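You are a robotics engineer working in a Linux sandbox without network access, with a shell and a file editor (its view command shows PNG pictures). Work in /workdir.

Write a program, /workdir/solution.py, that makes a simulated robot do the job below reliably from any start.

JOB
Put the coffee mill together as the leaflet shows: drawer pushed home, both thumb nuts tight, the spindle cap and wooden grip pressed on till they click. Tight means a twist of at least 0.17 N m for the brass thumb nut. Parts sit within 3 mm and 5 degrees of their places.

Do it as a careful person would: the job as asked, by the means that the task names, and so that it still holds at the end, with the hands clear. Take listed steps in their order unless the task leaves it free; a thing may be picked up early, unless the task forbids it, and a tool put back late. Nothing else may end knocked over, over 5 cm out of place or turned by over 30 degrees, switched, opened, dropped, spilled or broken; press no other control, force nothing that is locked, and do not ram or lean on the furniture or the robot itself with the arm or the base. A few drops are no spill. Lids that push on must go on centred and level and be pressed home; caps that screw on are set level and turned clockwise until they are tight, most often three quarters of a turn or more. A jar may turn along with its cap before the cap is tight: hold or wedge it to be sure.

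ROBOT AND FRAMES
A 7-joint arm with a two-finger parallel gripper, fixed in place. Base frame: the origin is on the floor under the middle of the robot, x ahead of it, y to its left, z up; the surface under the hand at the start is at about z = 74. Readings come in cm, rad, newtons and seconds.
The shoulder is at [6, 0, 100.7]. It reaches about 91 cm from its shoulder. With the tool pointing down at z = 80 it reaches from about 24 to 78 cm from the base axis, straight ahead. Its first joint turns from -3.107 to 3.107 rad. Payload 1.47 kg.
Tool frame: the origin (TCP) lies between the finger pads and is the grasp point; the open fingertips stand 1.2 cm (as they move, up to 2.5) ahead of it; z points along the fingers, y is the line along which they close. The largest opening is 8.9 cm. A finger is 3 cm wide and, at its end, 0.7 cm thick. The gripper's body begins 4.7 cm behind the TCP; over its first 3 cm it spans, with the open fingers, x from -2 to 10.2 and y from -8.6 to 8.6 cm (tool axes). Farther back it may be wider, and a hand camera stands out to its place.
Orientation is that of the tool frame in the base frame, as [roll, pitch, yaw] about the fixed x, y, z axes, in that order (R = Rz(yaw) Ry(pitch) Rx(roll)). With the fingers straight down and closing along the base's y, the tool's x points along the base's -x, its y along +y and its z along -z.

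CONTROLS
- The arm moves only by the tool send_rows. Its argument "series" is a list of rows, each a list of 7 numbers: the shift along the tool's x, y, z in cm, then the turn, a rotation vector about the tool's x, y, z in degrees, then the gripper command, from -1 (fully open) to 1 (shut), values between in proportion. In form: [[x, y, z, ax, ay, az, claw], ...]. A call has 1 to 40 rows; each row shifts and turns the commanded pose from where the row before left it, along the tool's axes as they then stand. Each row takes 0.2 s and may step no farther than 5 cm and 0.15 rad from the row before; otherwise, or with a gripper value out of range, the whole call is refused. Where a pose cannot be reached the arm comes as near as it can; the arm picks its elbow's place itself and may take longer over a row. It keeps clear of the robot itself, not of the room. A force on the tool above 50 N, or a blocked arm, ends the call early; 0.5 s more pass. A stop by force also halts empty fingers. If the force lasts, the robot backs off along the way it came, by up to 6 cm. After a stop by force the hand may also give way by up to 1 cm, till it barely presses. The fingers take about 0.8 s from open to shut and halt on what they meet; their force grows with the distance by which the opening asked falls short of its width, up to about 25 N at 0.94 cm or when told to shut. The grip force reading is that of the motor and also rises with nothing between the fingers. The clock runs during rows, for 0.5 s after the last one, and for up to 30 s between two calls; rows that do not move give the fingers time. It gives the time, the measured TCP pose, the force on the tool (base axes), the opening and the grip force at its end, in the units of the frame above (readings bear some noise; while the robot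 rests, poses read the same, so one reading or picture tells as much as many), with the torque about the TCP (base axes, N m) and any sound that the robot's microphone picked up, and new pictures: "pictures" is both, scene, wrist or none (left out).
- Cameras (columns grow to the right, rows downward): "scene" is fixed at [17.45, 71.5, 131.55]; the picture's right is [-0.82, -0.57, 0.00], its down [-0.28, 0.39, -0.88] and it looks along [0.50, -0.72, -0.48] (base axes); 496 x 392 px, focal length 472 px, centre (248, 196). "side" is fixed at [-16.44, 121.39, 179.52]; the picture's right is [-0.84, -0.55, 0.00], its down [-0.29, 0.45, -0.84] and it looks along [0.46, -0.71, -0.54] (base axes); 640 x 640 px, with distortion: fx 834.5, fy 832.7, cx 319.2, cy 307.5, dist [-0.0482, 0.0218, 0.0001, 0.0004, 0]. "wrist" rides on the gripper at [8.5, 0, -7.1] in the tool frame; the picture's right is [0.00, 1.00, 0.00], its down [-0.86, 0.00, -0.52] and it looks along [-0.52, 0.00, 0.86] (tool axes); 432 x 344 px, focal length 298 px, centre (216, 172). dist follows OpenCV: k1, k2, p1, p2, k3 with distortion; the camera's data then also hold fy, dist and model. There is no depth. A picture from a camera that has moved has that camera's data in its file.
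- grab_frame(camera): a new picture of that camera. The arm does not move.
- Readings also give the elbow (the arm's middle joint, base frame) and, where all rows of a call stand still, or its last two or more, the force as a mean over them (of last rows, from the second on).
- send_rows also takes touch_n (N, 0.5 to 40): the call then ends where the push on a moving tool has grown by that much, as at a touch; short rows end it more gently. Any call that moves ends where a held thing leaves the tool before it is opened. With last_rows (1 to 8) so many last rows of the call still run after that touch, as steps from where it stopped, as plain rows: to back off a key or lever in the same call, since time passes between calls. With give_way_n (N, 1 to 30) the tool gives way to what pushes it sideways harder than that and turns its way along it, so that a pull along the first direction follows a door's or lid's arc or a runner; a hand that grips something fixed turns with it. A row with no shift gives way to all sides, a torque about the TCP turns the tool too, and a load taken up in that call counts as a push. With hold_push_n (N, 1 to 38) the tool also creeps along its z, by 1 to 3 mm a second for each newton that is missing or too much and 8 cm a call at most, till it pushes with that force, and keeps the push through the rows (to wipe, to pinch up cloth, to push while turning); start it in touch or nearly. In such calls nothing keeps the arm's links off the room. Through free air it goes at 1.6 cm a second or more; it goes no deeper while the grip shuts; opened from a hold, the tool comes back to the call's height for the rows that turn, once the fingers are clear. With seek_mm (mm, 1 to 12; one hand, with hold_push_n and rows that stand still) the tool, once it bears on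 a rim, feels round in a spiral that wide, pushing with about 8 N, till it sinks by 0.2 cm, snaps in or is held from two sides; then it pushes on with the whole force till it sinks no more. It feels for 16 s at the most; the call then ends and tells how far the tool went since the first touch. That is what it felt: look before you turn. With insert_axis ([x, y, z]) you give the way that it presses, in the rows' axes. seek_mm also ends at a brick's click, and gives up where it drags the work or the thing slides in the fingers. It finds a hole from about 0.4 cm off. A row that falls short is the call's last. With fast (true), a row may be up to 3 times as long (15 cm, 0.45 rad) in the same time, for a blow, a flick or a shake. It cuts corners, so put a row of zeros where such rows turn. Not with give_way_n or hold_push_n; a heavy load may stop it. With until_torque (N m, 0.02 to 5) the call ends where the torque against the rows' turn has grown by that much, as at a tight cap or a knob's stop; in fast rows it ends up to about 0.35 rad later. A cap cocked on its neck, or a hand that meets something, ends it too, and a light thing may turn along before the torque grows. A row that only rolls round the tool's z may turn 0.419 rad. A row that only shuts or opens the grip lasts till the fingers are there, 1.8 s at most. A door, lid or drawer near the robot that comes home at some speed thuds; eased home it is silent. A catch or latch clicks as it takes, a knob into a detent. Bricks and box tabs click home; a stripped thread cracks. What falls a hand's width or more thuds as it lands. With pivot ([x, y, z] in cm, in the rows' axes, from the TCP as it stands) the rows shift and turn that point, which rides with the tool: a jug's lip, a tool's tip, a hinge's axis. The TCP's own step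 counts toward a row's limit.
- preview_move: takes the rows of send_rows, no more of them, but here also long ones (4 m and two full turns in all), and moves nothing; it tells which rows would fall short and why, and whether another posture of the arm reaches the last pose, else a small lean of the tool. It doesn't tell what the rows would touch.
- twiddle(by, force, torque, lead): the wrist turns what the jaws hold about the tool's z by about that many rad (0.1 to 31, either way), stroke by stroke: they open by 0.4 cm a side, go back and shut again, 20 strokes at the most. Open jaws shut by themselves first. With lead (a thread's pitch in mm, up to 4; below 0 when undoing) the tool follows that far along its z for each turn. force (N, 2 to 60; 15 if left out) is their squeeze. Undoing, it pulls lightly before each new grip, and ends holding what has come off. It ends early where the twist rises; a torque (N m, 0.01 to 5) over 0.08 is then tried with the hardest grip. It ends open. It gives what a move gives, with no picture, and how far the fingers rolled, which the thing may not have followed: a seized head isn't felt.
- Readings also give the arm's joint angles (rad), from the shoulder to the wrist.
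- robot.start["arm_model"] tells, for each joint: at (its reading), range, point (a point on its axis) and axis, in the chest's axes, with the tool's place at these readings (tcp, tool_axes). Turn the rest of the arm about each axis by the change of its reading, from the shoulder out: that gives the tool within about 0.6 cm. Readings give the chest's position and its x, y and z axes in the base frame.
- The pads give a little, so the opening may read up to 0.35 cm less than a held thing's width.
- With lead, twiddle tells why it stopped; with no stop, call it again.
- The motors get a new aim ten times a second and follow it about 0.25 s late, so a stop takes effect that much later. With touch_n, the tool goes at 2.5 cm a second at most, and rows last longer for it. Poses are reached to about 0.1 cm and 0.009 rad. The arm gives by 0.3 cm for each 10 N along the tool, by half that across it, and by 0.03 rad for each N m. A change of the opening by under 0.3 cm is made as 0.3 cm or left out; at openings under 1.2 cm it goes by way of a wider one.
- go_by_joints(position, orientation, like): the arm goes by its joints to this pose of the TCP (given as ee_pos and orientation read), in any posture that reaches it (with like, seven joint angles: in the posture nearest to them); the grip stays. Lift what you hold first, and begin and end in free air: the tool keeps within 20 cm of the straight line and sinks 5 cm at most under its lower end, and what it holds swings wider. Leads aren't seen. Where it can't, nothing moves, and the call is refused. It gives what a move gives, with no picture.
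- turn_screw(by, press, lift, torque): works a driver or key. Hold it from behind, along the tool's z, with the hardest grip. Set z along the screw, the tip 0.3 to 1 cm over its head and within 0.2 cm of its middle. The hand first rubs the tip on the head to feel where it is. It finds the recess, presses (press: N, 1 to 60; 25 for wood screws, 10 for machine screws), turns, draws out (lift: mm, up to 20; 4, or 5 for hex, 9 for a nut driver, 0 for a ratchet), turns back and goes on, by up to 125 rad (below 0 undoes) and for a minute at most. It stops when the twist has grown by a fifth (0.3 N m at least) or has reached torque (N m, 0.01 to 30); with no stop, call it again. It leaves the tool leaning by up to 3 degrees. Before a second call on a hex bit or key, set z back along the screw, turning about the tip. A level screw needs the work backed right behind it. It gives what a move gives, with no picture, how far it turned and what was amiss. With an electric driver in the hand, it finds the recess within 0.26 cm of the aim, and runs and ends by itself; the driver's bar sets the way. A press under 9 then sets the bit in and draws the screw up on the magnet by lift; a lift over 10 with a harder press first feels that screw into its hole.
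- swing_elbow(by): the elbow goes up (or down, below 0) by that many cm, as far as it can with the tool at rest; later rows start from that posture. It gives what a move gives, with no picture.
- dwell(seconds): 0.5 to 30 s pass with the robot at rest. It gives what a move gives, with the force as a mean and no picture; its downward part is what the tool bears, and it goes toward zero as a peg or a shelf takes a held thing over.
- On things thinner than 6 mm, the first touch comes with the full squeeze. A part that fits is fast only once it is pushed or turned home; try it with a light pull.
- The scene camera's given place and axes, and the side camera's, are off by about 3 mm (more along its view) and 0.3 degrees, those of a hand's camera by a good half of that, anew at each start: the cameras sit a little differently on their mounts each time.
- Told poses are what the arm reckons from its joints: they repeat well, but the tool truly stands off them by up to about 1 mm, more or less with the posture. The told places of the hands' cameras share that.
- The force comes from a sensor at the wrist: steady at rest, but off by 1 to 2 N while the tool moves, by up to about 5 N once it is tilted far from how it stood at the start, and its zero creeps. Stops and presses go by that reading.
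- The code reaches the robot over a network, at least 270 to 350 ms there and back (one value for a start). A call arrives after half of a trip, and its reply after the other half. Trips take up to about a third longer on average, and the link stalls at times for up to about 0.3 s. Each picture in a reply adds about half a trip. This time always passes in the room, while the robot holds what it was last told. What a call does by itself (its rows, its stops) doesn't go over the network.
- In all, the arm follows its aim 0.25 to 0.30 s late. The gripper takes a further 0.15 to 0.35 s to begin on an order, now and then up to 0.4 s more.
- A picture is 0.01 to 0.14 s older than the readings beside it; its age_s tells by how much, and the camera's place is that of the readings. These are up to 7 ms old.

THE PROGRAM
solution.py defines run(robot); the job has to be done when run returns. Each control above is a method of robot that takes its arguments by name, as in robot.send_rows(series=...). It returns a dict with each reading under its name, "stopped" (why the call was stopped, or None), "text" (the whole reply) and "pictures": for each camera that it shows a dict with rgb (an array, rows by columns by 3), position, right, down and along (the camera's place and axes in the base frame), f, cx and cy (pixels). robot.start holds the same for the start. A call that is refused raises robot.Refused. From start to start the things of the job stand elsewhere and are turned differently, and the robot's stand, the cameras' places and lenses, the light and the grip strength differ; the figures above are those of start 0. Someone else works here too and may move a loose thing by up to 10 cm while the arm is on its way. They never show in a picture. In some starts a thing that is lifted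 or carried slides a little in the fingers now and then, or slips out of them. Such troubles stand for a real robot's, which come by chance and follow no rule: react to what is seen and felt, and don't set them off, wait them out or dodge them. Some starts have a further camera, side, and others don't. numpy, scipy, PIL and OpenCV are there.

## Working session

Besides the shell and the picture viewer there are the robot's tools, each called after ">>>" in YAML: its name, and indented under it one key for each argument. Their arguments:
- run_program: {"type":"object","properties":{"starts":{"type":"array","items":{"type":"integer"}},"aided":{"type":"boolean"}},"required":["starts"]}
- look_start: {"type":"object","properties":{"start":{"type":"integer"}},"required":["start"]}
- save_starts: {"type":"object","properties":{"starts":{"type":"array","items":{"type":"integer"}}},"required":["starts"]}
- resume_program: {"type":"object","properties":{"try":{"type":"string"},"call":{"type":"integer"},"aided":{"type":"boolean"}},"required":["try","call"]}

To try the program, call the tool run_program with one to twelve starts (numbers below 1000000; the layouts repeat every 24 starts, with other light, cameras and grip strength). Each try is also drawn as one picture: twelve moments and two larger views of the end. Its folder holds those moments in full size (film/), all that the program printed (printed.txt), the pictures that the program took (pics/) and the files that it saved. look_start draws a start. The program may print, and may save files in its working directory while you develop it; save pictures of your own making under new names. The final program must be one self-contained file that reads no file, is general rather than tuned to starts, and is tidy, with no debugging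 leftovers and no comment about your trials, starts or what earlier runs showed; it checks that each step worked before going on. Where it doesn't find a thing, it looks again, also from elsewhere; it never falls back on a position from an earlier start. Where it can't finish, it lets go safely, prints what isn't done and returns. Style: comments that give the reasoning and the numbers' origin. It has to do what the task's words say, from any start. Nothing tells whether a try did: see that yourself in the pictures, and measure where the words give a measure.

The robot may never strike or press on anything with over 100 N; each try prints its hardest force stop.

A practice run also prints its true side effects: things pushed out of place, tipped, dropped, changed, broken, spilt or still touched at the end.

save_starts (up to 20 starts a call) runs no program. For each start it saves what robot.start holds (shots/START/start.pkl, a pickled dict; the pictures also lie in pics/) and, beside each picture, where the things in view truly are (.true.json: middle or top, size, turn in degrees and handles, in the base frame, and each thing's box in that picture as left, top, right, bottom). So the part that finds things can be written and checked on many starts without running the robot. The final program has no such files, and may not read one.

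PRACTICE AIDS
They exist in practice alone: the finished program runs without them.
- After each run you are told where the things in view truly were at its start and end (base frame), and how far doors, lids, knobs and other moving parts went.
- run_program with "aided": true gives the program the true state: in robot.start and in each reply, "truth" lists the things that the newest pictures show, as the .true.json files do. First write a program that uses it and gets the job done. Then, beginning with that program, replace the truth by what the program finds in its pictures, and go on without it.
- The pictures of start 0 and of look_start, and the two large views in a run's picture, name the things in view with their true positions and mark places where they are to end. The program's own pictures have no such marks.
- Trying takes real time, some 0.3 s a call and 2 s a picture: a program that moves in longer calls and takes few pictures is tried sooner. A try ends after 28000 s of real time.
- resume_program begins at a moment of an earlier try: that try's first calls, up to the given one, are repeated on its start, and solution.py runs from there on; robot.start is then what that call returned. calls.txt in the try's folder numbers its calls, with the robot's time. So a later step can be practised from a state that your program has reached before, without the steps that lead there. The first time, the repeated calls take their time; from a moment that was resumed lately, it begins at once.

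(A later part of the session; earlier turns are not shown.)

```bash
cd /workdir; cat src/j_job.py
```

```text
# ---------------------------------------------------------------- the job

# Where to try when a part misses an opening: the openings catch it from about 0.15 cm off.
PECKS = np.array([(0, 0, 0)] * 2 + [radius * turn(Z, angle)[:3, 0] for radius, angles in (
    (0.16, (0, 180, 60, 240, 120, 300)), (0.32, (0, 180, 45, 225, 135, 315, 90, 270))) for angle in angles])
WOBBLY = ("spindle", "crank")       # the spindle leans on its foot, and the crank turns with it
SAG = shift(z=0.09) @ turn(Y, 4)    # the crank hangs in the play of its hexagon


class Job(Handler):
    """The steps of the leaflet."""

    def mounted(self, name):
        return next(part for part in self.parts if part.name == name and part.seat is not None)

    def frame(self, guide):
        """The mill's frame as it would be if a mounted part sat exactly in its seat."""
        return self.mill.pose if guide == "mill" else self.mounted(guide).pose @ inverse(self.mounted(guide).seat)

    def refit_guide(self, guide, views):
        """Fit the mill, and the part on it that the next one has to fit, if enough of them shows."""
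        others = self.things() + [self.held] * bool(self.held)
        if not self.refit_mill(views) and evidence(self.mill, views, others)[1] > 600 * len(views):
            raise Trouble("the mill is not where it was")
        if guide == "mill":
            return
        part = self.mounted(guide)
        seat, starts = self.mill.pose @ part.seat, [part.pose]
        end = {"spindle": SPINDLE_END, "crank": CRANK_END}.get(guide, part.shape)
        others.remove(part)
        shown = sum(len(view.outline(Thing(end, part.pose), others)) for view in views)
        if shown < 40:
            return
        doubt = (0.06, 0.06, 0.001, 3, 3, 0.001) if guide == "spindle" else (0.15, 0.15, 0.001, 0.001, 0.001, 0.001)
        # The spindle's end can be 1.5 cm to any side.  The stub above the crank, with
        # some 60 points, is too little to seek it by in one picture: other edges fit as well.
        if guide == "spindle" and shown > 65:
            x, y, _ = (inverse(seat) @ best_shift(end, seat, views, lattice(1.7, 0.08))[1])[:3, 3] / 12
            starts.append(seat @ nudge(np.array([0, 0, 0, -y, x, 0])))
        if guide == "crank":            # one picture can't tell how far it sags
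            turned = max((best_shift(CRANK, seat @ turn(Z, yaw) @ SAG, views, lattice(0.15, 0.15))
                          for yaw in np.arange(-90, 90, 1.5)), key=first)[1]
            starts, sag = (starts + [turned], 0.001) if len(views) == 1 else ([turned], 1.5)
            doubt = (0.03, 0.03, 0.001, 0.001, sag, 5)
        fits = [Thing(part.shape, start) for start in starts]
        scores = [fit(guess, views, others, doubt, self.mill.pose, (4, 2.5, 2, 1.5), pivot=np.zeros(3))
                  for guess in fits]
        if max(scores) > 0.33:          # one picture has to speak clearly for a jump
            part.pose = fits[np.argmax(scores - 0.1 / len(views) ** 2 * np.arange(len(scores)))].pose
        LOG("guide", guide, np.round(scores, 2), (inverse(self.mill.pose) @ part.pose @ inverse(part.seat) @ shift(z=19))[:3, 3], np.degrees(rotation_vector(inverse(self.mill.pose) @ self.frame(guide))))  #D

    def sight_crank(self):
        """Look where the crank points.  Gives its angle from the leaflet's direction."""
        self.refit_guide("crank", self.look_at(self.mounted("crank"), 3))
        return heading((inverse(self.mill.pose) @ self.frame("crank"))[:3, 0])

    def work(self, poses, force=3.0):
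        """Move the held part through poses while it is pressed lightly down."""
        down = -self.arm.aim[2, :3]
        self.move(*poses, step=0.1, degrees=2, hold_push_n=force, insert_axis=down.tolist(), touch_n=25)

    def circle(self, radius, twist):
        """Free a part that hangs on an edge: twice round a small circle, with one twist to and fro."""
        start, axis = self.arm.aim, self.held.pose[:3, 3]
        self.work([raised(turn(Z, twist * np.sin(np.radians(angle / 2)), axis) @ start, radius * turn(Z, angle)[:3, 0])
                   for angle in range(0, 720, 45)] + [start], 4 if twist else 3)

    def snug(self, seat):
        """A lid has only 0.2 cm of play between the bridge and the hopper's rim.  So it is
        laid on the rim, slid up to the bridge, and worked along that till it drops in."""
        self.push(raised(self.arm.aim, -0.55 * seat[:3, 1]))
        LOG("snug", (inverse(seat) @ self.held.pose)[:3, 3], self.arm.force)  #D
        start = self.arm.aim
        self.work([raised(start, side * seat[:3, 0]) for side in (0.2, -0.2, 0.1, -0.1, 0)])
        LOG("snug", (inverse(seat) @ self.held.pose)[:3, 3], self.arm.force)  #D
        self.push(raised(self.arm.aim, -0.6 * Z))

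    def caught(self):
        """Whether the held part is on a pin, which stops it to both sides.  It is
        tried the way that the fingers close, since along the pads it could swing."""
        start, way = self.arm.aim, unit(self.arm.aim[:3, 1] * [1, 1, 0])
        for side in (1, -1):
            free = self.push(raised(start, 0.55 * side * way))
            LOG("caught?", not free, (self.arm.pose[:3, 3] - start[:3, 3]) @ way, self.arm.force)  #D
            self.move(start, step=0.2)
            if free:
                return False
        return True

    def lower(self, step, goal):
        """Bring the held part down through its gates to a goal in the mill's frame.  Part and gate
        are fitted in the same picture, so the errors of the camera and of the arm drop out."""
        arm, part = self.arm, self.held
        middle = carry(goal, part.shape.middle)[2]
        floor = step.seat[2, 3] + middle - carry(step.seat, part.shape.middle)[2]

        def tool_at(gate, height, peck=PECKS[0]):
            frame, aside = self.frame(gate.guide), gate.aside * step.seat[:3, 1] + (height - floor) * Z
            if gate.guide == "spindle":     # the part follows its lean, but stays level
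                frame = raised(self.mill.pose, carry(frame, height * Z) - carry(self.mill.pose, height * Z))
            return shift(*peck) @ frame @ shift(*aside) @ goal @ inverse(self.hold)

        def foot(gate):
            frame = self.mill.pose if gate.guide == "spindle" else self.frame(gate.guide)
            return carry(inverse(frame), part.middle)[2] - middle + floor

        def sight(gate, known_height=False):
            view = self.look()
            self.gauge(view, np.cross(view.tool[:3, 1], Z) if known_height else Z,
                       threaded=gate != step.gates[0] and step.gates[0].guide == "spindle")
            self.refit_guide(gate.guide, [view])
            SHOW("sight_" + part.name, [view], [part, self.mill] + [p for p in self.parts if p.seat is not None and p.name == gate.guide], self.things() + [part], True)  #D
            room = self.planner().crowding(tool_at(gate, floor + 0.4)[None, None], self.grasp.width)[0]
            if np.isinf(room) or not self.gauged:
                raise Trouble(f"the {part.name} has slid too far in the fingers")

        def depth(gate):
            """How far the part is through a gate.  The crank's end gives by 0.4 cm under a push."""
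            return gate.height - 0.4 * (gate.guide == "crank") - foot(gate)

        def through(gate, peck, circling):
            """Try a spot.  A nut's thread may catch at once, so there the stud is felt for sideways."""
            deep = max(foot(gate) + depth(gate) - 0.75, floor - 0.3)
            if self.push(tool_at(gate, gate.height + 0.4, peck), 0.4):
                self.push(tool_at(gate, deep, peck))
            if circling and depth(gate) < 0.42:
                self.circle(0.11, step.twist * (gate.guide == "bridge"))
                self.push(tool_at(gate, deep, peck))
            LOG("gate", gate.height, int(circling), round(foot(gate), 2), arm.force, (inverse(self.frame(gate.guide) @ step.seat) @ part.pose)[:2, 3])  #D
            if part.name == "nut" and -0.1 < depth(gate) <= 0.42:
                return self.caught()
            return depth(gate) > 0.42

        def sink(gate, below, peck):
            """Go on down to a height.  One that seemed through but soon sticks may only have slid in the fingers."""
            end = below - 0.35 * (below == floor and not step.drop)     # to be sure of touching the seat
            if below < foot(gate) - 0.6:
                self.push(tool_at(gate, below + 0.4, peck), 0.3)
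            if foot(gate) > end + 0.15:
                self.push(tool_at(gate, end, peck))
            if part.name == "lid":          # on the rim it is 0.3 cm short, on the bridge 0.9
                LOG("lid", round(foot(gate), 2), arm.force)  #D
                if on_rim := -0.3 < foot(gate) - floor < 0.62:
                    self.snug(self.mill.pose @ step.seat)
                return on_rim and foot(gate) > floor - 0.4
            for radius in (0.12, 0.22):
                LOG("stall?", round(foot(gate), 2), round(below, 2), arm.force)  #D
                if foot(gate) > below + 0.17 + step.drop / 2:
                    self.circle(radius, step.twist * (below == floor))
                    self.push(tool_at(gate, end))
            return foot(gate) < below + 0.3 or depth(gate) > 0.6 or part.name == "nut"

        self.travel(tool_at(step.gates[0], step.gates[0].height + 2.2))
        for gate, below in zip(step.gates, [gate.height + 0.6 for gate in step.gates[1:]] + [floor]):
            for number, peck in enumerate(PECKS):
                error = foot(gate) - gate.height
                rested = number % 7 == 1 and abs(error) < 0.35 and gate.guide != "crank"
                if rested:          # resting on the gate tells how deep the part sits in the fingers
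                    self.hold = inverse(arm.pose) @ raised(part.pose, -error * Z)
                if number:
                    back = 2.2 if number % 7 == 1 and gate == step.gates[0] else 0.6
                    self.move(raised(arm.aim, (back + max(0, -error)) * Z), step=0.4)
                if not number or number % 7 == 1:
                    sight(gate, rested)
                if through(gate, peck, number > 0) and sink(gate, below, peck):
                    break
            else:
                raise Trouble(f"the {part.name} does not go into its place")
        LOG("lowered", round(foot(gate), 2), round(floor, 2), arm.force)  #D

    def slide_in(self, step):
        """Set the drawer's far end on the mill's foot, which leads into the opening, and slide it in."""
        def tool_at(out, up, nose, aside=0.0):
            return (self.mill.pose @ step.seat @ shift(aside, -out, up)
                    @ turn(X, -nose, DRAWER.bounds[1]) @ inverse(self.hold))

        self.travel(tool_at(12.1, 2.5, 2))
        self.gauge(self.look())
        self.push(tool_at(12.1, 0.6, 2), 0.4)
        for up, aside in itertools.product((-0.08, 0.12), (0, 0.2, -0.2, 0.4, -0.4)):
            self.move(tool_at(11.9, up, 2, aside), step=0.2)
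            entered = self.push(tool_at(10.3, up, 1.5, aside), 0.12, 5)
            LOG("drawer", up, aside, entered, carry(inverse(self.mill.pose), self.held.pose[:3, 3]), self.arm.force)  #D
            if not entered:
                continue
            for lift in (0, 0.25, -0.2):        # it may rub on the floor or the roof
                self.move(raised(self.arm.aim, lift * Z), step=0.2)
                if self.push(tool_at(DRAWER_OUT, 0.05 + lift, 0.3, aside / 2), 0.3, 6):
                    return
                LOG("drawer", carry(inverse(self.mill.pose), self.held.pose[:3, 3]), self.arm.force)  #D
            if length(self.held.pose[:3, 3] - carry(self.mill.pose, step.seat[:3, 3])) < 6.5:
                return                          # from here on the roof keeps it from tipping
        self.move(tool_at(12.1, 0.1, 2), tool_at(12.1, 3, 2), step=0.5)
        raise Trouble("the drawer does not go into its opening")

    def push_drawer(self, part, step):
        """Ease the drawer home with the edge of the shut fingers on its knob."""
        def tool_at(out):
            return (self.mill.pose @ step.seat @ shift(0, -4.7 - out, 1.75 + finger_reach(0)) @ hand_down(90))

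        out = length(part.pose[:3, 3] - (self.mill.pose @ step.seat)[:3, 3])
        self.hover(tool_at(out + 1), 0)
        if self.push(tool_at(out + 1), 0.5):
            self.push(tool_at(0.8), 0.3, 8)
            self.push(tool_at(-0.5), 0.08, 8)   # the mill itself slides at about 14 N
            LOG("pushed", (inverse(tool_at(0)) @ self.arm.pose)[:3, 3], self.arm.force)  #D
        self.move(self.arm.aim @ shift(-1))
        self.move(backed(self.arm.aim, HOVER + 2))

    def tighten(self, part, step):
        """Run the nut down its stud in strokes of the wrist, till two of them in a row end at the torque.
        The thread advances about 0.1 cm a turn, so it takes some eight strokes."""
        arm, stud = self.arm, carry(self.mill.pose, step.seat[:3, 3])
        bearing = heading(stud - arm.shoulder) + 150

        def tool_at(tips):
            return shift(*stud[:2], tips + finger_reach(2.4)) @ hand_down(bearing)

        def spin(angle, **options):
            return arm.glide(*(arm.aim @ turn(Z, share * angle / 3) for share in (1, 2, 3)), degrees=20, **options)

        tips = max(part.pose[2, 3] + 0.1, stud[2] + 0.35)   # they stay clear of the bridge
        self.hover(tool_at(tips), 3.6)
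        self.refit_guide("mill", [self.look()])
        stud, stops = carry(self.mill.pose, step.seat[:3, 3]), 0
        if not self.push(tool_at(tips), 0.3):
            self.move(backed(arm.aim, HOVER))
            raise Trouble("the fingers met something on their way to the nut")
        for stroke in range(16):
            arm.grip(0)
            # Weak fingers slip on the nut at about 0.2 N m, so after a while less is asked.
            torque, zero = TIGHT + (0.035 if stroke < 10 else 0.012), arm.twist
            spin(300, until_torque=torque, **({"hold_push_n": 3} if not stroke else {}))
            stops = stops + 1 if "torque grew" in arm.stopped or abs(arm.twist - zero) > torque else 0
            LOG("stroke", stroke, stops, arm.opening, arm.pose[:3, 3] - stud, arm.force, round(arm.twist - zero, 3))  #D
            if stops == 2:
                break
            arm.grip(3.5)
            spin(wrap(heading(arm.aim[:3, 0]) - bearing + 150) - 150)
            tips = max(tips - 0.09, stud[2] + 0.35)
            arm.glide(tool_at(tips))
        self.release(3.6)
        if stops < 2:
            part.seat = None    # it is looked at afresh; on its head it would not take the thread
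            raise Trouble("the nut has not come tight")

    def press(self, part, step):
        """Press on the part's top with the shut fingertips, harder and harder till it clicks."""
        arm, top = self.arm, carry(part.pose, part.shape.bounds[1, 2] * Z)
        tool = shift(*top + finger_reach(0) * Z) @ hand_down(heading(top - arm.shoulder))
        if arm.clicked:
            return
        self.hover(tool, 0, 3)
        self.push(backed(tool, 0.5), 0.4)
        self.push(backed(tool, -0.8))
        for force in (8, 14, 20, 26, 32, 38):
            arm.send([[0, 0, 0, 0, 0, 0, 1]] * 12, hold_push_n=force)
            LOG("press", force, arm.pose[:3, 3] - tool[:3, 3], arm.force, arm.clicked)  #D
            if arm.clicked:
                break
        else:                   # a push fit may need 45 N; plain rows stop by themselves at 50
            arm.send([[0, 0, 0.1, 0, 0, 0, 1]] * 8)
        arm.aim = arm.pose
        self.move(backed(tool, 0.5), step=0.3)
        self.move(backed(tool, 4))
        if not arm.clicked:
            raise Trouble(f"the {part.name} has not clicked")

    def examine(self, part, step):
        """Look at a part on the mill, from more sides if in doubt.  Gives how far short of
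        its seat it is; one that is out of line counts as loose, and one not seen as lost."""
        guide, views = step.gates[-1].guide if step.gates else "mill", []
        # The smaller the part, the less a fit tells of its lean; on the spindle it leans along.
        slant = max(10 * (guide in WOBBLY or part.name in WOBBLY), 2.5 + 14 / part.shape.size)
        for count, least in ((2, 0.47), (4, 0.38)):
            views = self.look_at(part, count, views=views)
            self.refit_guide(guide, views)
            seat, others = self.frame(guide) @ step.seat, self.things(part)
            way, found = seat[:3, 2] if step.gates else -seat[:3, 1], []
            _, stuck = best_shift(part.shape, seat, views, np.arange(-0.2, 9, 0.1)[:, None] * way)
            for start in (part.pose, seat, stuck):
                guess, doubt = Thing(part.shape, start), (0.4, 0.4, 0.4, 5, 5, 5 if part.spins else 0.001)
                found.append((fit(guess, views, others, doubt, start), guess.pose))
            worth, pose = max(found, key=first)
            error = carry(pose, part.shape.middle * Z) - carry(seat, part.shape.middle * Z)
            short, aside = error @ way, length(np.cross(error, way))
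            askew = max(angle_between(pose[:3, k], seat[:3, k]) for k in ((0, 2) if part.name == "lid" else (2,)))
            LOG("examine", part.name, [round(f[0], 2) for f in found], "short %.2f aside %.2f askew %.1f" % (short, aside, askew))  #D
            SHOW("examine_" + part.name, views, [Thing(part.shape, pose)], others)  #D
            if worth > least and aside < (1 if part.name in ("spindle", "drawer") else 0.38) and askew < slant:
                # All but the two with play rest flat, whatever the fit's noise says.
                flat = raised(seat, carry(pose, part.shape.middle) - carry(seat, part.shape.middle))
                part.pose = pose if part.name in WOBBLY else flat
                if count > 2 or not step.slack < short < 0.45:
                    return short
        if worth < FAIR:
            part.lose()
            raise Trouble(f"the {part.name} is not to be seen in its place")
        part.pose, part.seat = pose, None
        raise Trouble(f"the {part.name} is not in line with its place")

    def mount(self, part, step):
        """Take a loose part and put it on the mill.  If no grasp does for both, it is first moved to a handier spot."""
        views = self.find(part)
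        if step.name == "grip":
            self.sight_crank()
        if step.name == "bridge":       # in the fingers it will hide the spindle
            self.refit_guide("spindle", self.look_at(Thing(CAP, self.mill.pose @ shift(z=16)), 2, 20))
        frame = self.frame("crank" if step.name == "grip" else "mill")
        seat, lift = frame @ step.seat, LIFT * Z
        error = part.middle - carry(seat, part.shape.middle)
        if length(error) < 0.15 + step.proud / 2 and angle_between(part.alike(part.pose)[:, :3, 2], Z).min() < 10:
            part.seat, part.pose = step.seat, seat      # it is in its seat, or on its thread, already
            return
        if step.gates:
            if length(error[:2]) < 1.5:                 # it hangs above its seat
                lift = max(LIFT, TABLE + step.gates[0].height + 1 - carry(part.pose, part.shape.skin)[:, 2].min()) * Z
            entry = (step.gates[0].height - step.seat[2, 3] + 2.2) * Z
            goals = part.alike(raised(seat, (step.proud + step.drop) * Z))
        else:
            entry, goals = (DRAWER_OUT - 12) * seat[:3, 1], (seat @ shift(0, -DRAWER_OUT))[None]
        planner = self.planner(part)
        for number, thing in enumerate(planner.things):
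            if thing.shape is SPINDLE and thing.seat is not None:       # a leaning spindle gives way
                planner.things[number] = Thing(SPINDLE, self.mill.pose @ thing.seat)
        plan = planner.carrying(part, lift, goals, 0, entry)
        LOG("plan", part.name, round(planner.cost, 1), plan and (round(plan[0].cost, 1), round(angle_between((plan[1] @ plan[0].tool)[:3, 2], -Z)), round(angle_between((plan[2] @ plan[0].tool)[:3, 2], -Z))))  #D
        if plan is None:
            return self.set_aside(part, views, lift=lift)
        self.arm.clicked = False
        self.take(part, *plan[:2], views, lift)
        try:
            if step.gates:
                self.lower(step, inverse(frame) @ plan[2])
            else:
                self.slide_in(step)
        except TROUBLES:
            if self.held and step.gates and length(part.middle[:2] - seat[:2, 3]) < 6:     # straight up and off again
                lowest = carry(part.pose, part.shape.skin)[:, 2].min()
                self.push(raised(self.arm.aim, max(0, TABLE + step.gates[0].height + 1.5 - lowest) * Z), 0.4, 12)
            raise
        if step.name == "bush":         # the crank will lean the spindle its way, so the bridge's play goes the other
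            self.push(raised(self.arm.aim, -0.4 * frame[:3, 0]))
            LOG("shoved", carry(inverse(seat), part.middle), self.arm.force)  #D
        self.release()
        # From here on its pose is kept close to the seat's, whichever way round it went on.
        part.seat, part.pose = step.seat, raised(seat, part.middle - carry(seat, part.shape.middle))

    def do(self, step):
        """Carry out a step, and look that it has worked."""
        finish = {"drawer": self.push_drawer, "nut": self.tighten, "cap": self.press, "grip": self.press}.get(step.name)
        seat = carry(self.mill.pose, step.seat[:3, 3])
        started = step.gates[0].height - step.seat[2, 3] + 0.1 if step.gates else 7
        part = min((part for part in self.parts if part.name == step.name and part.seat is None),
                   key=lambda part: 999 if part.pose is None else length(part.middle - seat))
        for attempt in range(20):
            try:
                if part.seat is None:
                    self.mount(part, step)
                if part.seat is None:
                    continue
                short, fast = self.examine(part, step), False
                if finish and short < started:
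                    finish(part, step)
                    short, fast = self.examine(part, step), bool(step.proud)
                if short < max(step.slack, 0.27 * (attempt > 2)):   # the task allows 0.3 cm
                    return
                part.seat = part.seat if fast or step.name == "drawer" else None
                raise Trouble(f"the {part.name} is {short:.1f} cm short of its seat")
            except TROUBLES as trouble:
                self.recover(trouble)
        raise Trouble(f"the {part.name} did not get into its place")

    def aim_crank(self):
        """Pressing the cap and the grip may have turned the crank.
        Lead it back with the fingers loosely round the grip."""
        def tool_at(angle):
            return self.mill.pose @ turn(Z, angle) @ shift(THROW, 0, 19.3 + finger_reach(3.1)) @ hand_down()

        for allowed in (1.3, 1.5, 2, 4):    # at the grip, 2 degrees make 0.3 cm
            angle = self.sight_crank()
            grip = self.mounted("grip")
            grip.pose = self.frame("crank") @ grip.seat
            if abs(angle) < allowed:
                return
            self.hover(tool_at(angle), 4.8)
            if self.push(tool_at(angle), 0.4):
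                self.arm.grip(3.1)      # the gap to either side is worth half a degree
                self.move(*map(tool_at, np.linspace(angle, -0.5 * np.sign(angle), 6)), step=0.3, touch_n=10)
                grip.pose = self.mill.pose @ SAG @ grip.seat
            self.release(4.8)
        raise Trouble("the crank does not point as in the leaflet")

    def right_spindle(self):
        """The presses leave the spindle leaning toward the crank in the play of its bearings.  Take it by the
        cap, first across the crank and then along it, rock it over, and leave it on the mill's axis."""
        for yaw in (0, 90):
            clamp = shift(z=18.5 + finger_reach(1.8)) @ hand_down(yaw)
            self.hover(self.mill.pose @ clamp, 3.6)
            self.refit_guide("mill", [self.look()])
            tool = self.mill.pose @ clamp
            if self.push(tool, 0.3):
                self.arm.grip(0)
                LOG("right", yaw, self.arm.opening, self.arm.force)  #D
                if yaw:
                    self.move(raised(tool, -0.55 * self.mill.pose[:3, 0]), step=0.05, touch_n=5)
                    LOG("rocked", (inverse(self.mill.pose) @ self.arm.pose)[:3, 3], self.arm.force)  #D
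                    self.move(tool, step=0.1)
            self.release(3.6)

    def withdraw(self):
        """Leave the hand empty and well above the mill."""
        try:
            if self.held:
                self.let_go()
            self.travel(shift(self.arm.shoulder[0] + 36, 0, 110) @ hand_down())
            self.arm.grip(WIDEST)
        except TROUBLES as trouble:
            print("The hand stays where it is:", trouble)


def persist(action):
    """Do something, with two more tries if it fails."""
    for _ in range(2):
        try:
            return action()
        except TROUBLES as trouble:
            print("Trying again:", trouble)
    return action()


def run(robot):
    job, steps = Job(robot), list(STEPS)
    try:
        persist(job.take_stock)
        job.bring_mill()
        while steps:
            CHECKPOINT(job, steps)  #D
            job.do(steps[0])
            steps.pop(0)
        persist(job.right_spindle)
        persist(job.aim_crank)
        LOG("END angle", heading((inverse(job.mill.pose) @ job.frame("crank"))[:3, 0]), job.arm.clicked); END(job)  #D
        print("The mill is put together.")
    except TROUBLES as trouble:
        print(f"Stopped: {trouble}.  Not done:", ", ".join(step.name for step in steps) or "the crank's direction")
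    job.withdraw()
```

```bash
cd /workdir; cat src/b_arm.py; cat src/g_parts.py
```

```text
# ---------------------------------------------------------------- the arm

WIDEST = 8.89                   # the fingers' largest opening


def finger_reach(opening):
    """How far the fingertips stand ahead of the TCP.  They swing on links, so
    this changes with the opening; measured by touching the table."""
    return float(np.interp(opening, [0, 1.1, 2.2, 3.6, 5.3, 7.07, WIDEST],
                           [2.47, 2.54, 2.57, 2.45, 2.25, 1.87, 1.25]))


class Arm:
    """The robot's controls in terms of poses, and the arm's kinematics."""

    def __init__(self, robot):
        self.robot = robot
        model = {key: np.array(value, float)
                 for key, value in robot.start["arm_model"].items()}
        chest = shift(*robot.start["chest position"])
        chest[:3, :3] = np.transpose(robot.start["chest axes"])
        self.zero, self.limits = model["at"], model["range"]
        self.pivots = carry(chest, model["point"])
        self.axes = unit(model["axis"] @ chest[:3, :3].T)
        tool = shift(*model["tcp"])
        tool[:3, :3] = Rotation.from_matrix(model["tool_axes"].T).as_matrix()
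        self.tool = chest @ tool
        self.shoulder = self.pivots[1]
        self.claw, self.clicked = -1.0, False
        self.read(robot.start)
        self.aim = self.pose

    def read(self, reply):
        self.pose = shift(*reply["ee_pos"])
        self.pose[:3, :3] = Rotation.from_euler("xyz", reply["orientation"]).as_matrix()
        self.joints = np.array(reply["joint angles"], float)
        self.opening = reply["opening"]
        self.force = np.array(reply["contact_force"], float)  #D
        self.twist = reply["moment"][2]
        self.stopped = reply["stopped"] or ""
        self.text = reply["text"]
        for line in self.text.splitlines():
            if line.startswith("heard") and ("snap" in line or "pop" in line):
                self.clicked = line.rfind("snap") > line.rfind("pop")   # a push fit pops as it comes off

    def call(self, control, **arguments):
        try:
            self.read(getattr(self.robot, control)(**arguments))
        except self.robot.Refused as refusal:
            raise Trouble(f"{control} was refused: {refusal}") from None

    def forward(self, joints):
        """Tool poses, and each joint's pivot and axis, for rows of joint angles."""
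        joints = np.atleast_2d(joints)
        link = np.tile(np.eye(4), (len(joints), 1, 1))
        pivots, axes = [], []
        for pivot, axis, angle in zip(self.pivots, self.axes, (joints - self.zero).T):
            pivots.append(link[:, :3, :3] @ pivot + link[:, :3, 3])
            axes.append(link[:, :3, :3] @ axis)
            step = np.tile(np.eye(4), (len(joints), 1, 1))
            step[:, :3, :3] = Rotation.from_rotvec(np.outer(angle, axis)).as_matrix()
            step[:, :3, 3] = pivot - step[:, :3, :3] @ pivot
            link = link @ step
        return link @ self.tool, np.stack(pivots, 1), np.stack(axes, 1)

    def solve(self, poses):
        """Joint angles for tool poses, and which of them can be reached.  The
        third joint stays at zero, which keeps the elbow up, away from the table."""
        poses = np.reshape(poses, (-1, 4, 4))
        wrist = poses[:, :3, 3] - 22 * poses[:, :3, 2] - self.shoulder
        joints = np.tile([0, 0.2, 0, 1.3, 0, 1.1, 0], (len(poses), 1))
        joints[:, 0] = np.arctan2(wrist[:, 1], wrist[:, 0])
        rest = np.swapaxes(self.forward(joints)[0], 1, 2)[:, :3, :3] @ poses[:, :3, :3]
        joints[:, 6] = np.arctan2(rest[:, 1, 0] - rest[:, 0, 1], rest[:, 0, 0] + rest[:, 1, 1])
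        todo = np.arange(len(poses))
        for _ in range(40):     # damped least squares; 30 cm weigh as much as 1 rad
            now, pivots, axes = self.forward(joints[todo])
            miss = np.c_[(poses[todo, :3, 3] - now[:, :3, 3]) / 30, rotation_vector(
                poses[todo, :3, :3] @ np.swapaxes(now[:, :3, :3], 1, 2))]
            slope = np.concatenate([np.cross(axes, now[:, None, :3, 3] - pivots) / 30, axes], 2)
            slope[:, 2] = 0
            step = (slope @ np.linalg.solve(np.swapaxes(slope, 1, 2) @ slope + 1e-3 * np.eye(6),
                                            miss[..., None]))[..., 0]
            joints[todo] += step / np.maximum(1, np.abs(step).max(1) / 0.4)[:, None]
            todo = todo[length(miss) > 5e-4]
            if not len(todo):
                break
        joints[:, 6] = wrap(joints[:, 6], 2 * np.pi)
        reached = ((joints > self.limits[:, 0] + 0.06) & (joints < self.limits[:, 1] - 0.06)).all(1)
        reached &= (joints[:, 3] > 0.62) & (joints[:, 3] < 2.9)     # the elbow is straight at 0.4
        reached &= np.abs(joints[:, 4]) < 1.9                       # the wrist is not flipped over
        reached[todo] = False
        return joints, reached

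    def jump(self, goal, swing=0.8, halvings=3):
        """Go through free air, straight in the joints.  Tool and load have to keep near a
        straight line, so a wider swing (rad) is split, and so is one that is refused."""
        count = int(np.abs(goal - self.joints)[:6].max() / swing) + 1
        for joints in np.linspace(self.joints, goal, count + 1)[1:]:
            pose = self.forward(joints)[0][0]
            try:
                self.call("go_by_joints", position=pose[:3, 3].tolist(), like=joints.tolist(),
                          orientation=Rotation.from_matrix(pose[:3, :3]).as_euler("xyz").tolist())
            except Trouble:
                if not halvings:
                    raise
                if self.jump((self.joints + joints) / 2, swing, halvings - 1):
                    self.jump(joints, swing, halvings - 1)
            self.aim = self.pose
            self.asked = pose  #D
            if self.stopped:
                return False
        return True

    def rows(self, start, goal, step, degrees):
        """Rows for a straight move, in even steps no longer than those given."""
        way = goal[:3, 3] - start[:3, 3]
        spin = rotation_vector(start[:3, :3].T @ goal[:3, :3])
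        count = int(max(1, np.ceil(length(way) / step), np.ceil(np.degrees(length(spin)) / degrees)))
        frames = start[:3, :3] @ Rotation.from_rotvec(np.outer(range(count), spin / count)).as_matrix()
        return [[*(way / count @ frame), *np.degrees(spin / count), self.claw] for frame in frames]

    def send(self, rows, **options):
        self.call("send_rows", series=np.array(rows, float).tolist(), **options)

    def glide(self, *goals, step=3.0, degrees=7.0, **options):
        """Move straight through poses, with one step length for all or one for each.  Rows add up
        from the commanded pose, not the measured one, so that is tracked in `aim`.  True if not stopped."""
        start = self.aim
        rows = [row for leg in zip((start,) + goals, goals, np.broadcast_to(step, len(goals)))
                for row in self.rows(*leg, degrees)]
        for done in range(0, len(rows), 40):
            self.send(rows[done:done + 40], **options)
            if self.stopped or "out of reach" in self.text:
                self.aim = self.pose
                return False
        LOG("   glide", len(rows), "miss", self.pose[:3, 3] - goals[-1][:3, 3], np.degrees(rotation_vector(inverse(goals[-1]) @ self.pose)), *(["after jump", start[:3, 3] - self.asked[:3, 3]] if getattr(self, "asked", None) is not None else [])); self.asked = None  #D
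        self.aim = self.pose if "hold_push_n" in options else goals[-1]
        return True

    def grip(self, opening):
        """Bring the fingers to an opening; 0 is the full squeeze."""
        self.claw = float(np.clip(1 - 2 * opening / WIDEST, -1, 1))
        self.send([[0, 0, 0, 0, 0, 0, self.claw]])


# ---------------------------------------------------------------- the parts and their seats

def both_ways(width, foot, top, across, cost=0.0):
    return [Pinch(width, foot, top, side * np.array(across), cost) for side in (1, -1)]


def barrel(shape, width, foot, top):
    """A round part is pinched by its widest band or, if it lies in a tight spot, by its two ends."""
    middle, half = shape.middle, 0.4 * width * X
    return [Pinch(width, foot, top), Pinch(2 * middle[2], middle - half, middle + half, Z, 30)]


def new_parts():
    """The mill's parts.  Large and plain ones come first, since what is found is left out of later
    searches.  The widths are what the fingers read on them; a pinch far from the weight costs more."""
    rim = both_ways(0.66, (4.95, 0, 2.95), (5.38, 0, 4.2), (1.25, 0, -0.43)) + [Pinch(5.3, 0, 1.1, Y, 20)]

    bar = []
    for x in (0, -2, 2, -3.6, 3.6):
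        bar += both_ways(2.2, (x, 0, 0), (x, 0, 0.8), Y, 0.5 * abs(x))
    for x in (-2.6, 2.6):
        bar += both_ways(0.8, (x, -1.1, 0.4), (x, 1.1, 0.4), Z, 15)

    hub = [Pinch(2.4, 0.05, 1.3, Y), Pinch(2.4, 0.05, 1.3, -Y, 3)]     # from the arm's side the spindle is hidden
    hub += both_ways(1.14, (3.3, 0, 0.55), (3.3, 0, 1.2), Y, 4)
    hub += both_ways(0.64, (THROW, 0, 1.4), (THROW, 0, 3.1), X, 6)

    knob = [Pinch(1.41, (0, KNOB, 0.9), (0, KNOB, 2.05), turn(Z, yaw)[:3, 0]) for yaw in range(0, 360, 45)]
    for x in (0, -0.9, 0.9):
        knob += both_ways(4.35, (x - 0.6, 3.37, 0.5), (x + 0.6, 3.37, 0.5), Y, 8)
    for x in (-3, 3):
        knob += both_ways(0.72, (x, 1.4, 0.36), (x, 4, 0.36), Z, 15)

    walls = []
    for x in (0, -2.6, 2.6):
        walls += both_ways(0.99, (x, -0.5, 3.0), (x, -0.5, 4.8), Y, 0.4 * abs(x))
    for x, y in itertools.product((-4.38, 4.38), (2.0, 5.5, 9)):
        walls += both_ways(0.48, (x, y, 2), (x, y, 4), X, 3)
    walls += both_ways(0.48, (0, 11.06, 2), (0, 11.06, 4), Y, 3)
    walls += both_ways(2.0, (0, -2.2, 2.4), (0, -3.0, 2.4), X, 22)      # upside down it offers only its knob

    pillar, nut = barrel(PILLAR, 1.6, 0, 4.7), barrel(NUT, 2.4, 0.4, 1.4)
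    return [Part("hopper", HOPPER, BRASS, rim, lies=45),
            Part("bridge", BRIDGE, BLACK, bar, spins=2, flips=True),
            Part("crank", CRANK, BLACK, hub, spins=1),
            *(Part("lid", LID, WOOD, knob, spins=1) for _ in range(2)),
            Part("drawer", DRAWER, WOOD, walls, spins=1),
            Part("washer", WASHER, RED, barrel(WASHER, 2.8, 0, 0.4), flips=True),
            Part("wheel", WHEEL, STEEL, barrel(WHEEL, 4.0, 0, 0.8), flips=True),
            Part("burr", BURR, DULL_STEEL, barrel(BURR, 4.2, 0.05, 2.55), flips=True),
            Part("spindle", SPINDLE, DULL_STEEL, [Pinch(0.8, 4.8, 10.4)], lies=85),
            Part("collar", COLLAR, STEEL, barrel(COLLAR, 2.2, 0, 0.8), flips=True),
            Part("spring", SPRING, STEEL, barrel(SPRING, 1.6, 0, 1.95), flips=True),
            *(Part("pillar", PILLAR, BRASS, pillar, flips=True) for _ in range(2)),
            Part("bush", BUSH, BRONZE, barrel(BUSH, 2.4, 0.8, 1.5), lies=55),
            *(Part("nut", NUT, PALE_BRASS, nut) for _ in range(2)),
            Part("cap", CAP, BRASS, barrel(CAP, 1.76, 0, 1.2)),
            Part("grip", GRIP, WOOD, barrel(GRIP, 2.76, 2.2, 3.4), lies=77)]


TIP, STUD_TOP = 19.3, 15.9      # heights in the mill of the spindle's and the studs' ends
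DRAWER_OUT = 4.5                # the drawer is let go this far out; its weight is then over the mill's foot
TIGHT = 0.17                    # N m, from the task

# A height in the mill at which a part's foot has to find an opening, the thing
# that it must fit there, and how far to the back of its seat it should pass.
Gate = namedtuple("Gate", "height guide aside", defaults=[0.0])


class Step:
    """A step of the leaflet: a part, its seat in the mill's frame, and its gates.  A part that slides down by
    itself is let go `drop` above its seat, which keeps the fingertips off the mill.  One that has
    to be screwed or pressed goes in freely only to `proud` above it.  Twisting helps a tight one in.
    It counts as seated if pictures show it less than `slack` short."""

    def __init__(self, name, seat, *gates, drop=0.0, proud=0.0, twist=0, slack=0.22):
        self.name, self.seat, self.drop, self.proud, self.twist = name, seat, drop, proud, twist
        self.slack = 0.44 if proud else slack   # a click or the torque tells more than a picture
        self.gates = [Gate(*gate) for gate in gates]


ON_TIP, ON_STUD = (TIP, "spindle"), (STUD_TOP, "mill")
STEPS = [Step("drawer", shift(0, -6.5, 1.15)),
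         Step("burr", shift(z=7.8), (9.3, "mill"), drop=0.45),
         Step("spindle", shift(z=6.02), (10.4, "mill"), (7.6, "mill"), slack=0.5),  # off its bearing it is 1.4 short
         Step("spring", shift(z=10.4), ON_TIP, drop=0.45),
         Step("collar", shift(z=12.35), ON_TIP, drop=0.3),
         *(Step("pillar", shift(x, 0, 9.0), ON_STUD) for x in (-STUD, STUD)),
         Step("hopper", shift(z=9.35), (TIP, "mill"), (10.4, "burr")),
         Step("bridge", shift(z=13.7), ON_TIP, ON_STUD),
         Step("bush", shift(z=13.75), ON_TIP, (14.5, "bridge"), twist=16),
         *(Step("nut", shift(x, 0, 14.5), ON_STUD, proud=0.8) for x in (-STUD, STUD)),
         *(Step("lid", shift(z=13.25) @ turn(Z, yaw), (15.2, "hopper", 0.3), slack=0.13) for yaw in (0, 180)),
         Step("wheel", shift(z=15.3), ON_TIP, drop=0.3),
         Step("washer", shift(z=16.1), ON_TIP, drop=0.3),
         Step("crank", shift(z=16.55), ON_TIP, twist=24),    # the hexagons have 9 degrees of play to either side
         Step("cap", shift(z=18.2), ON_TIP, proud=0.1),
         Step("grip", shift(THROW, 0, 17.85), (19.75, "crank"), proud=0.1)]
```

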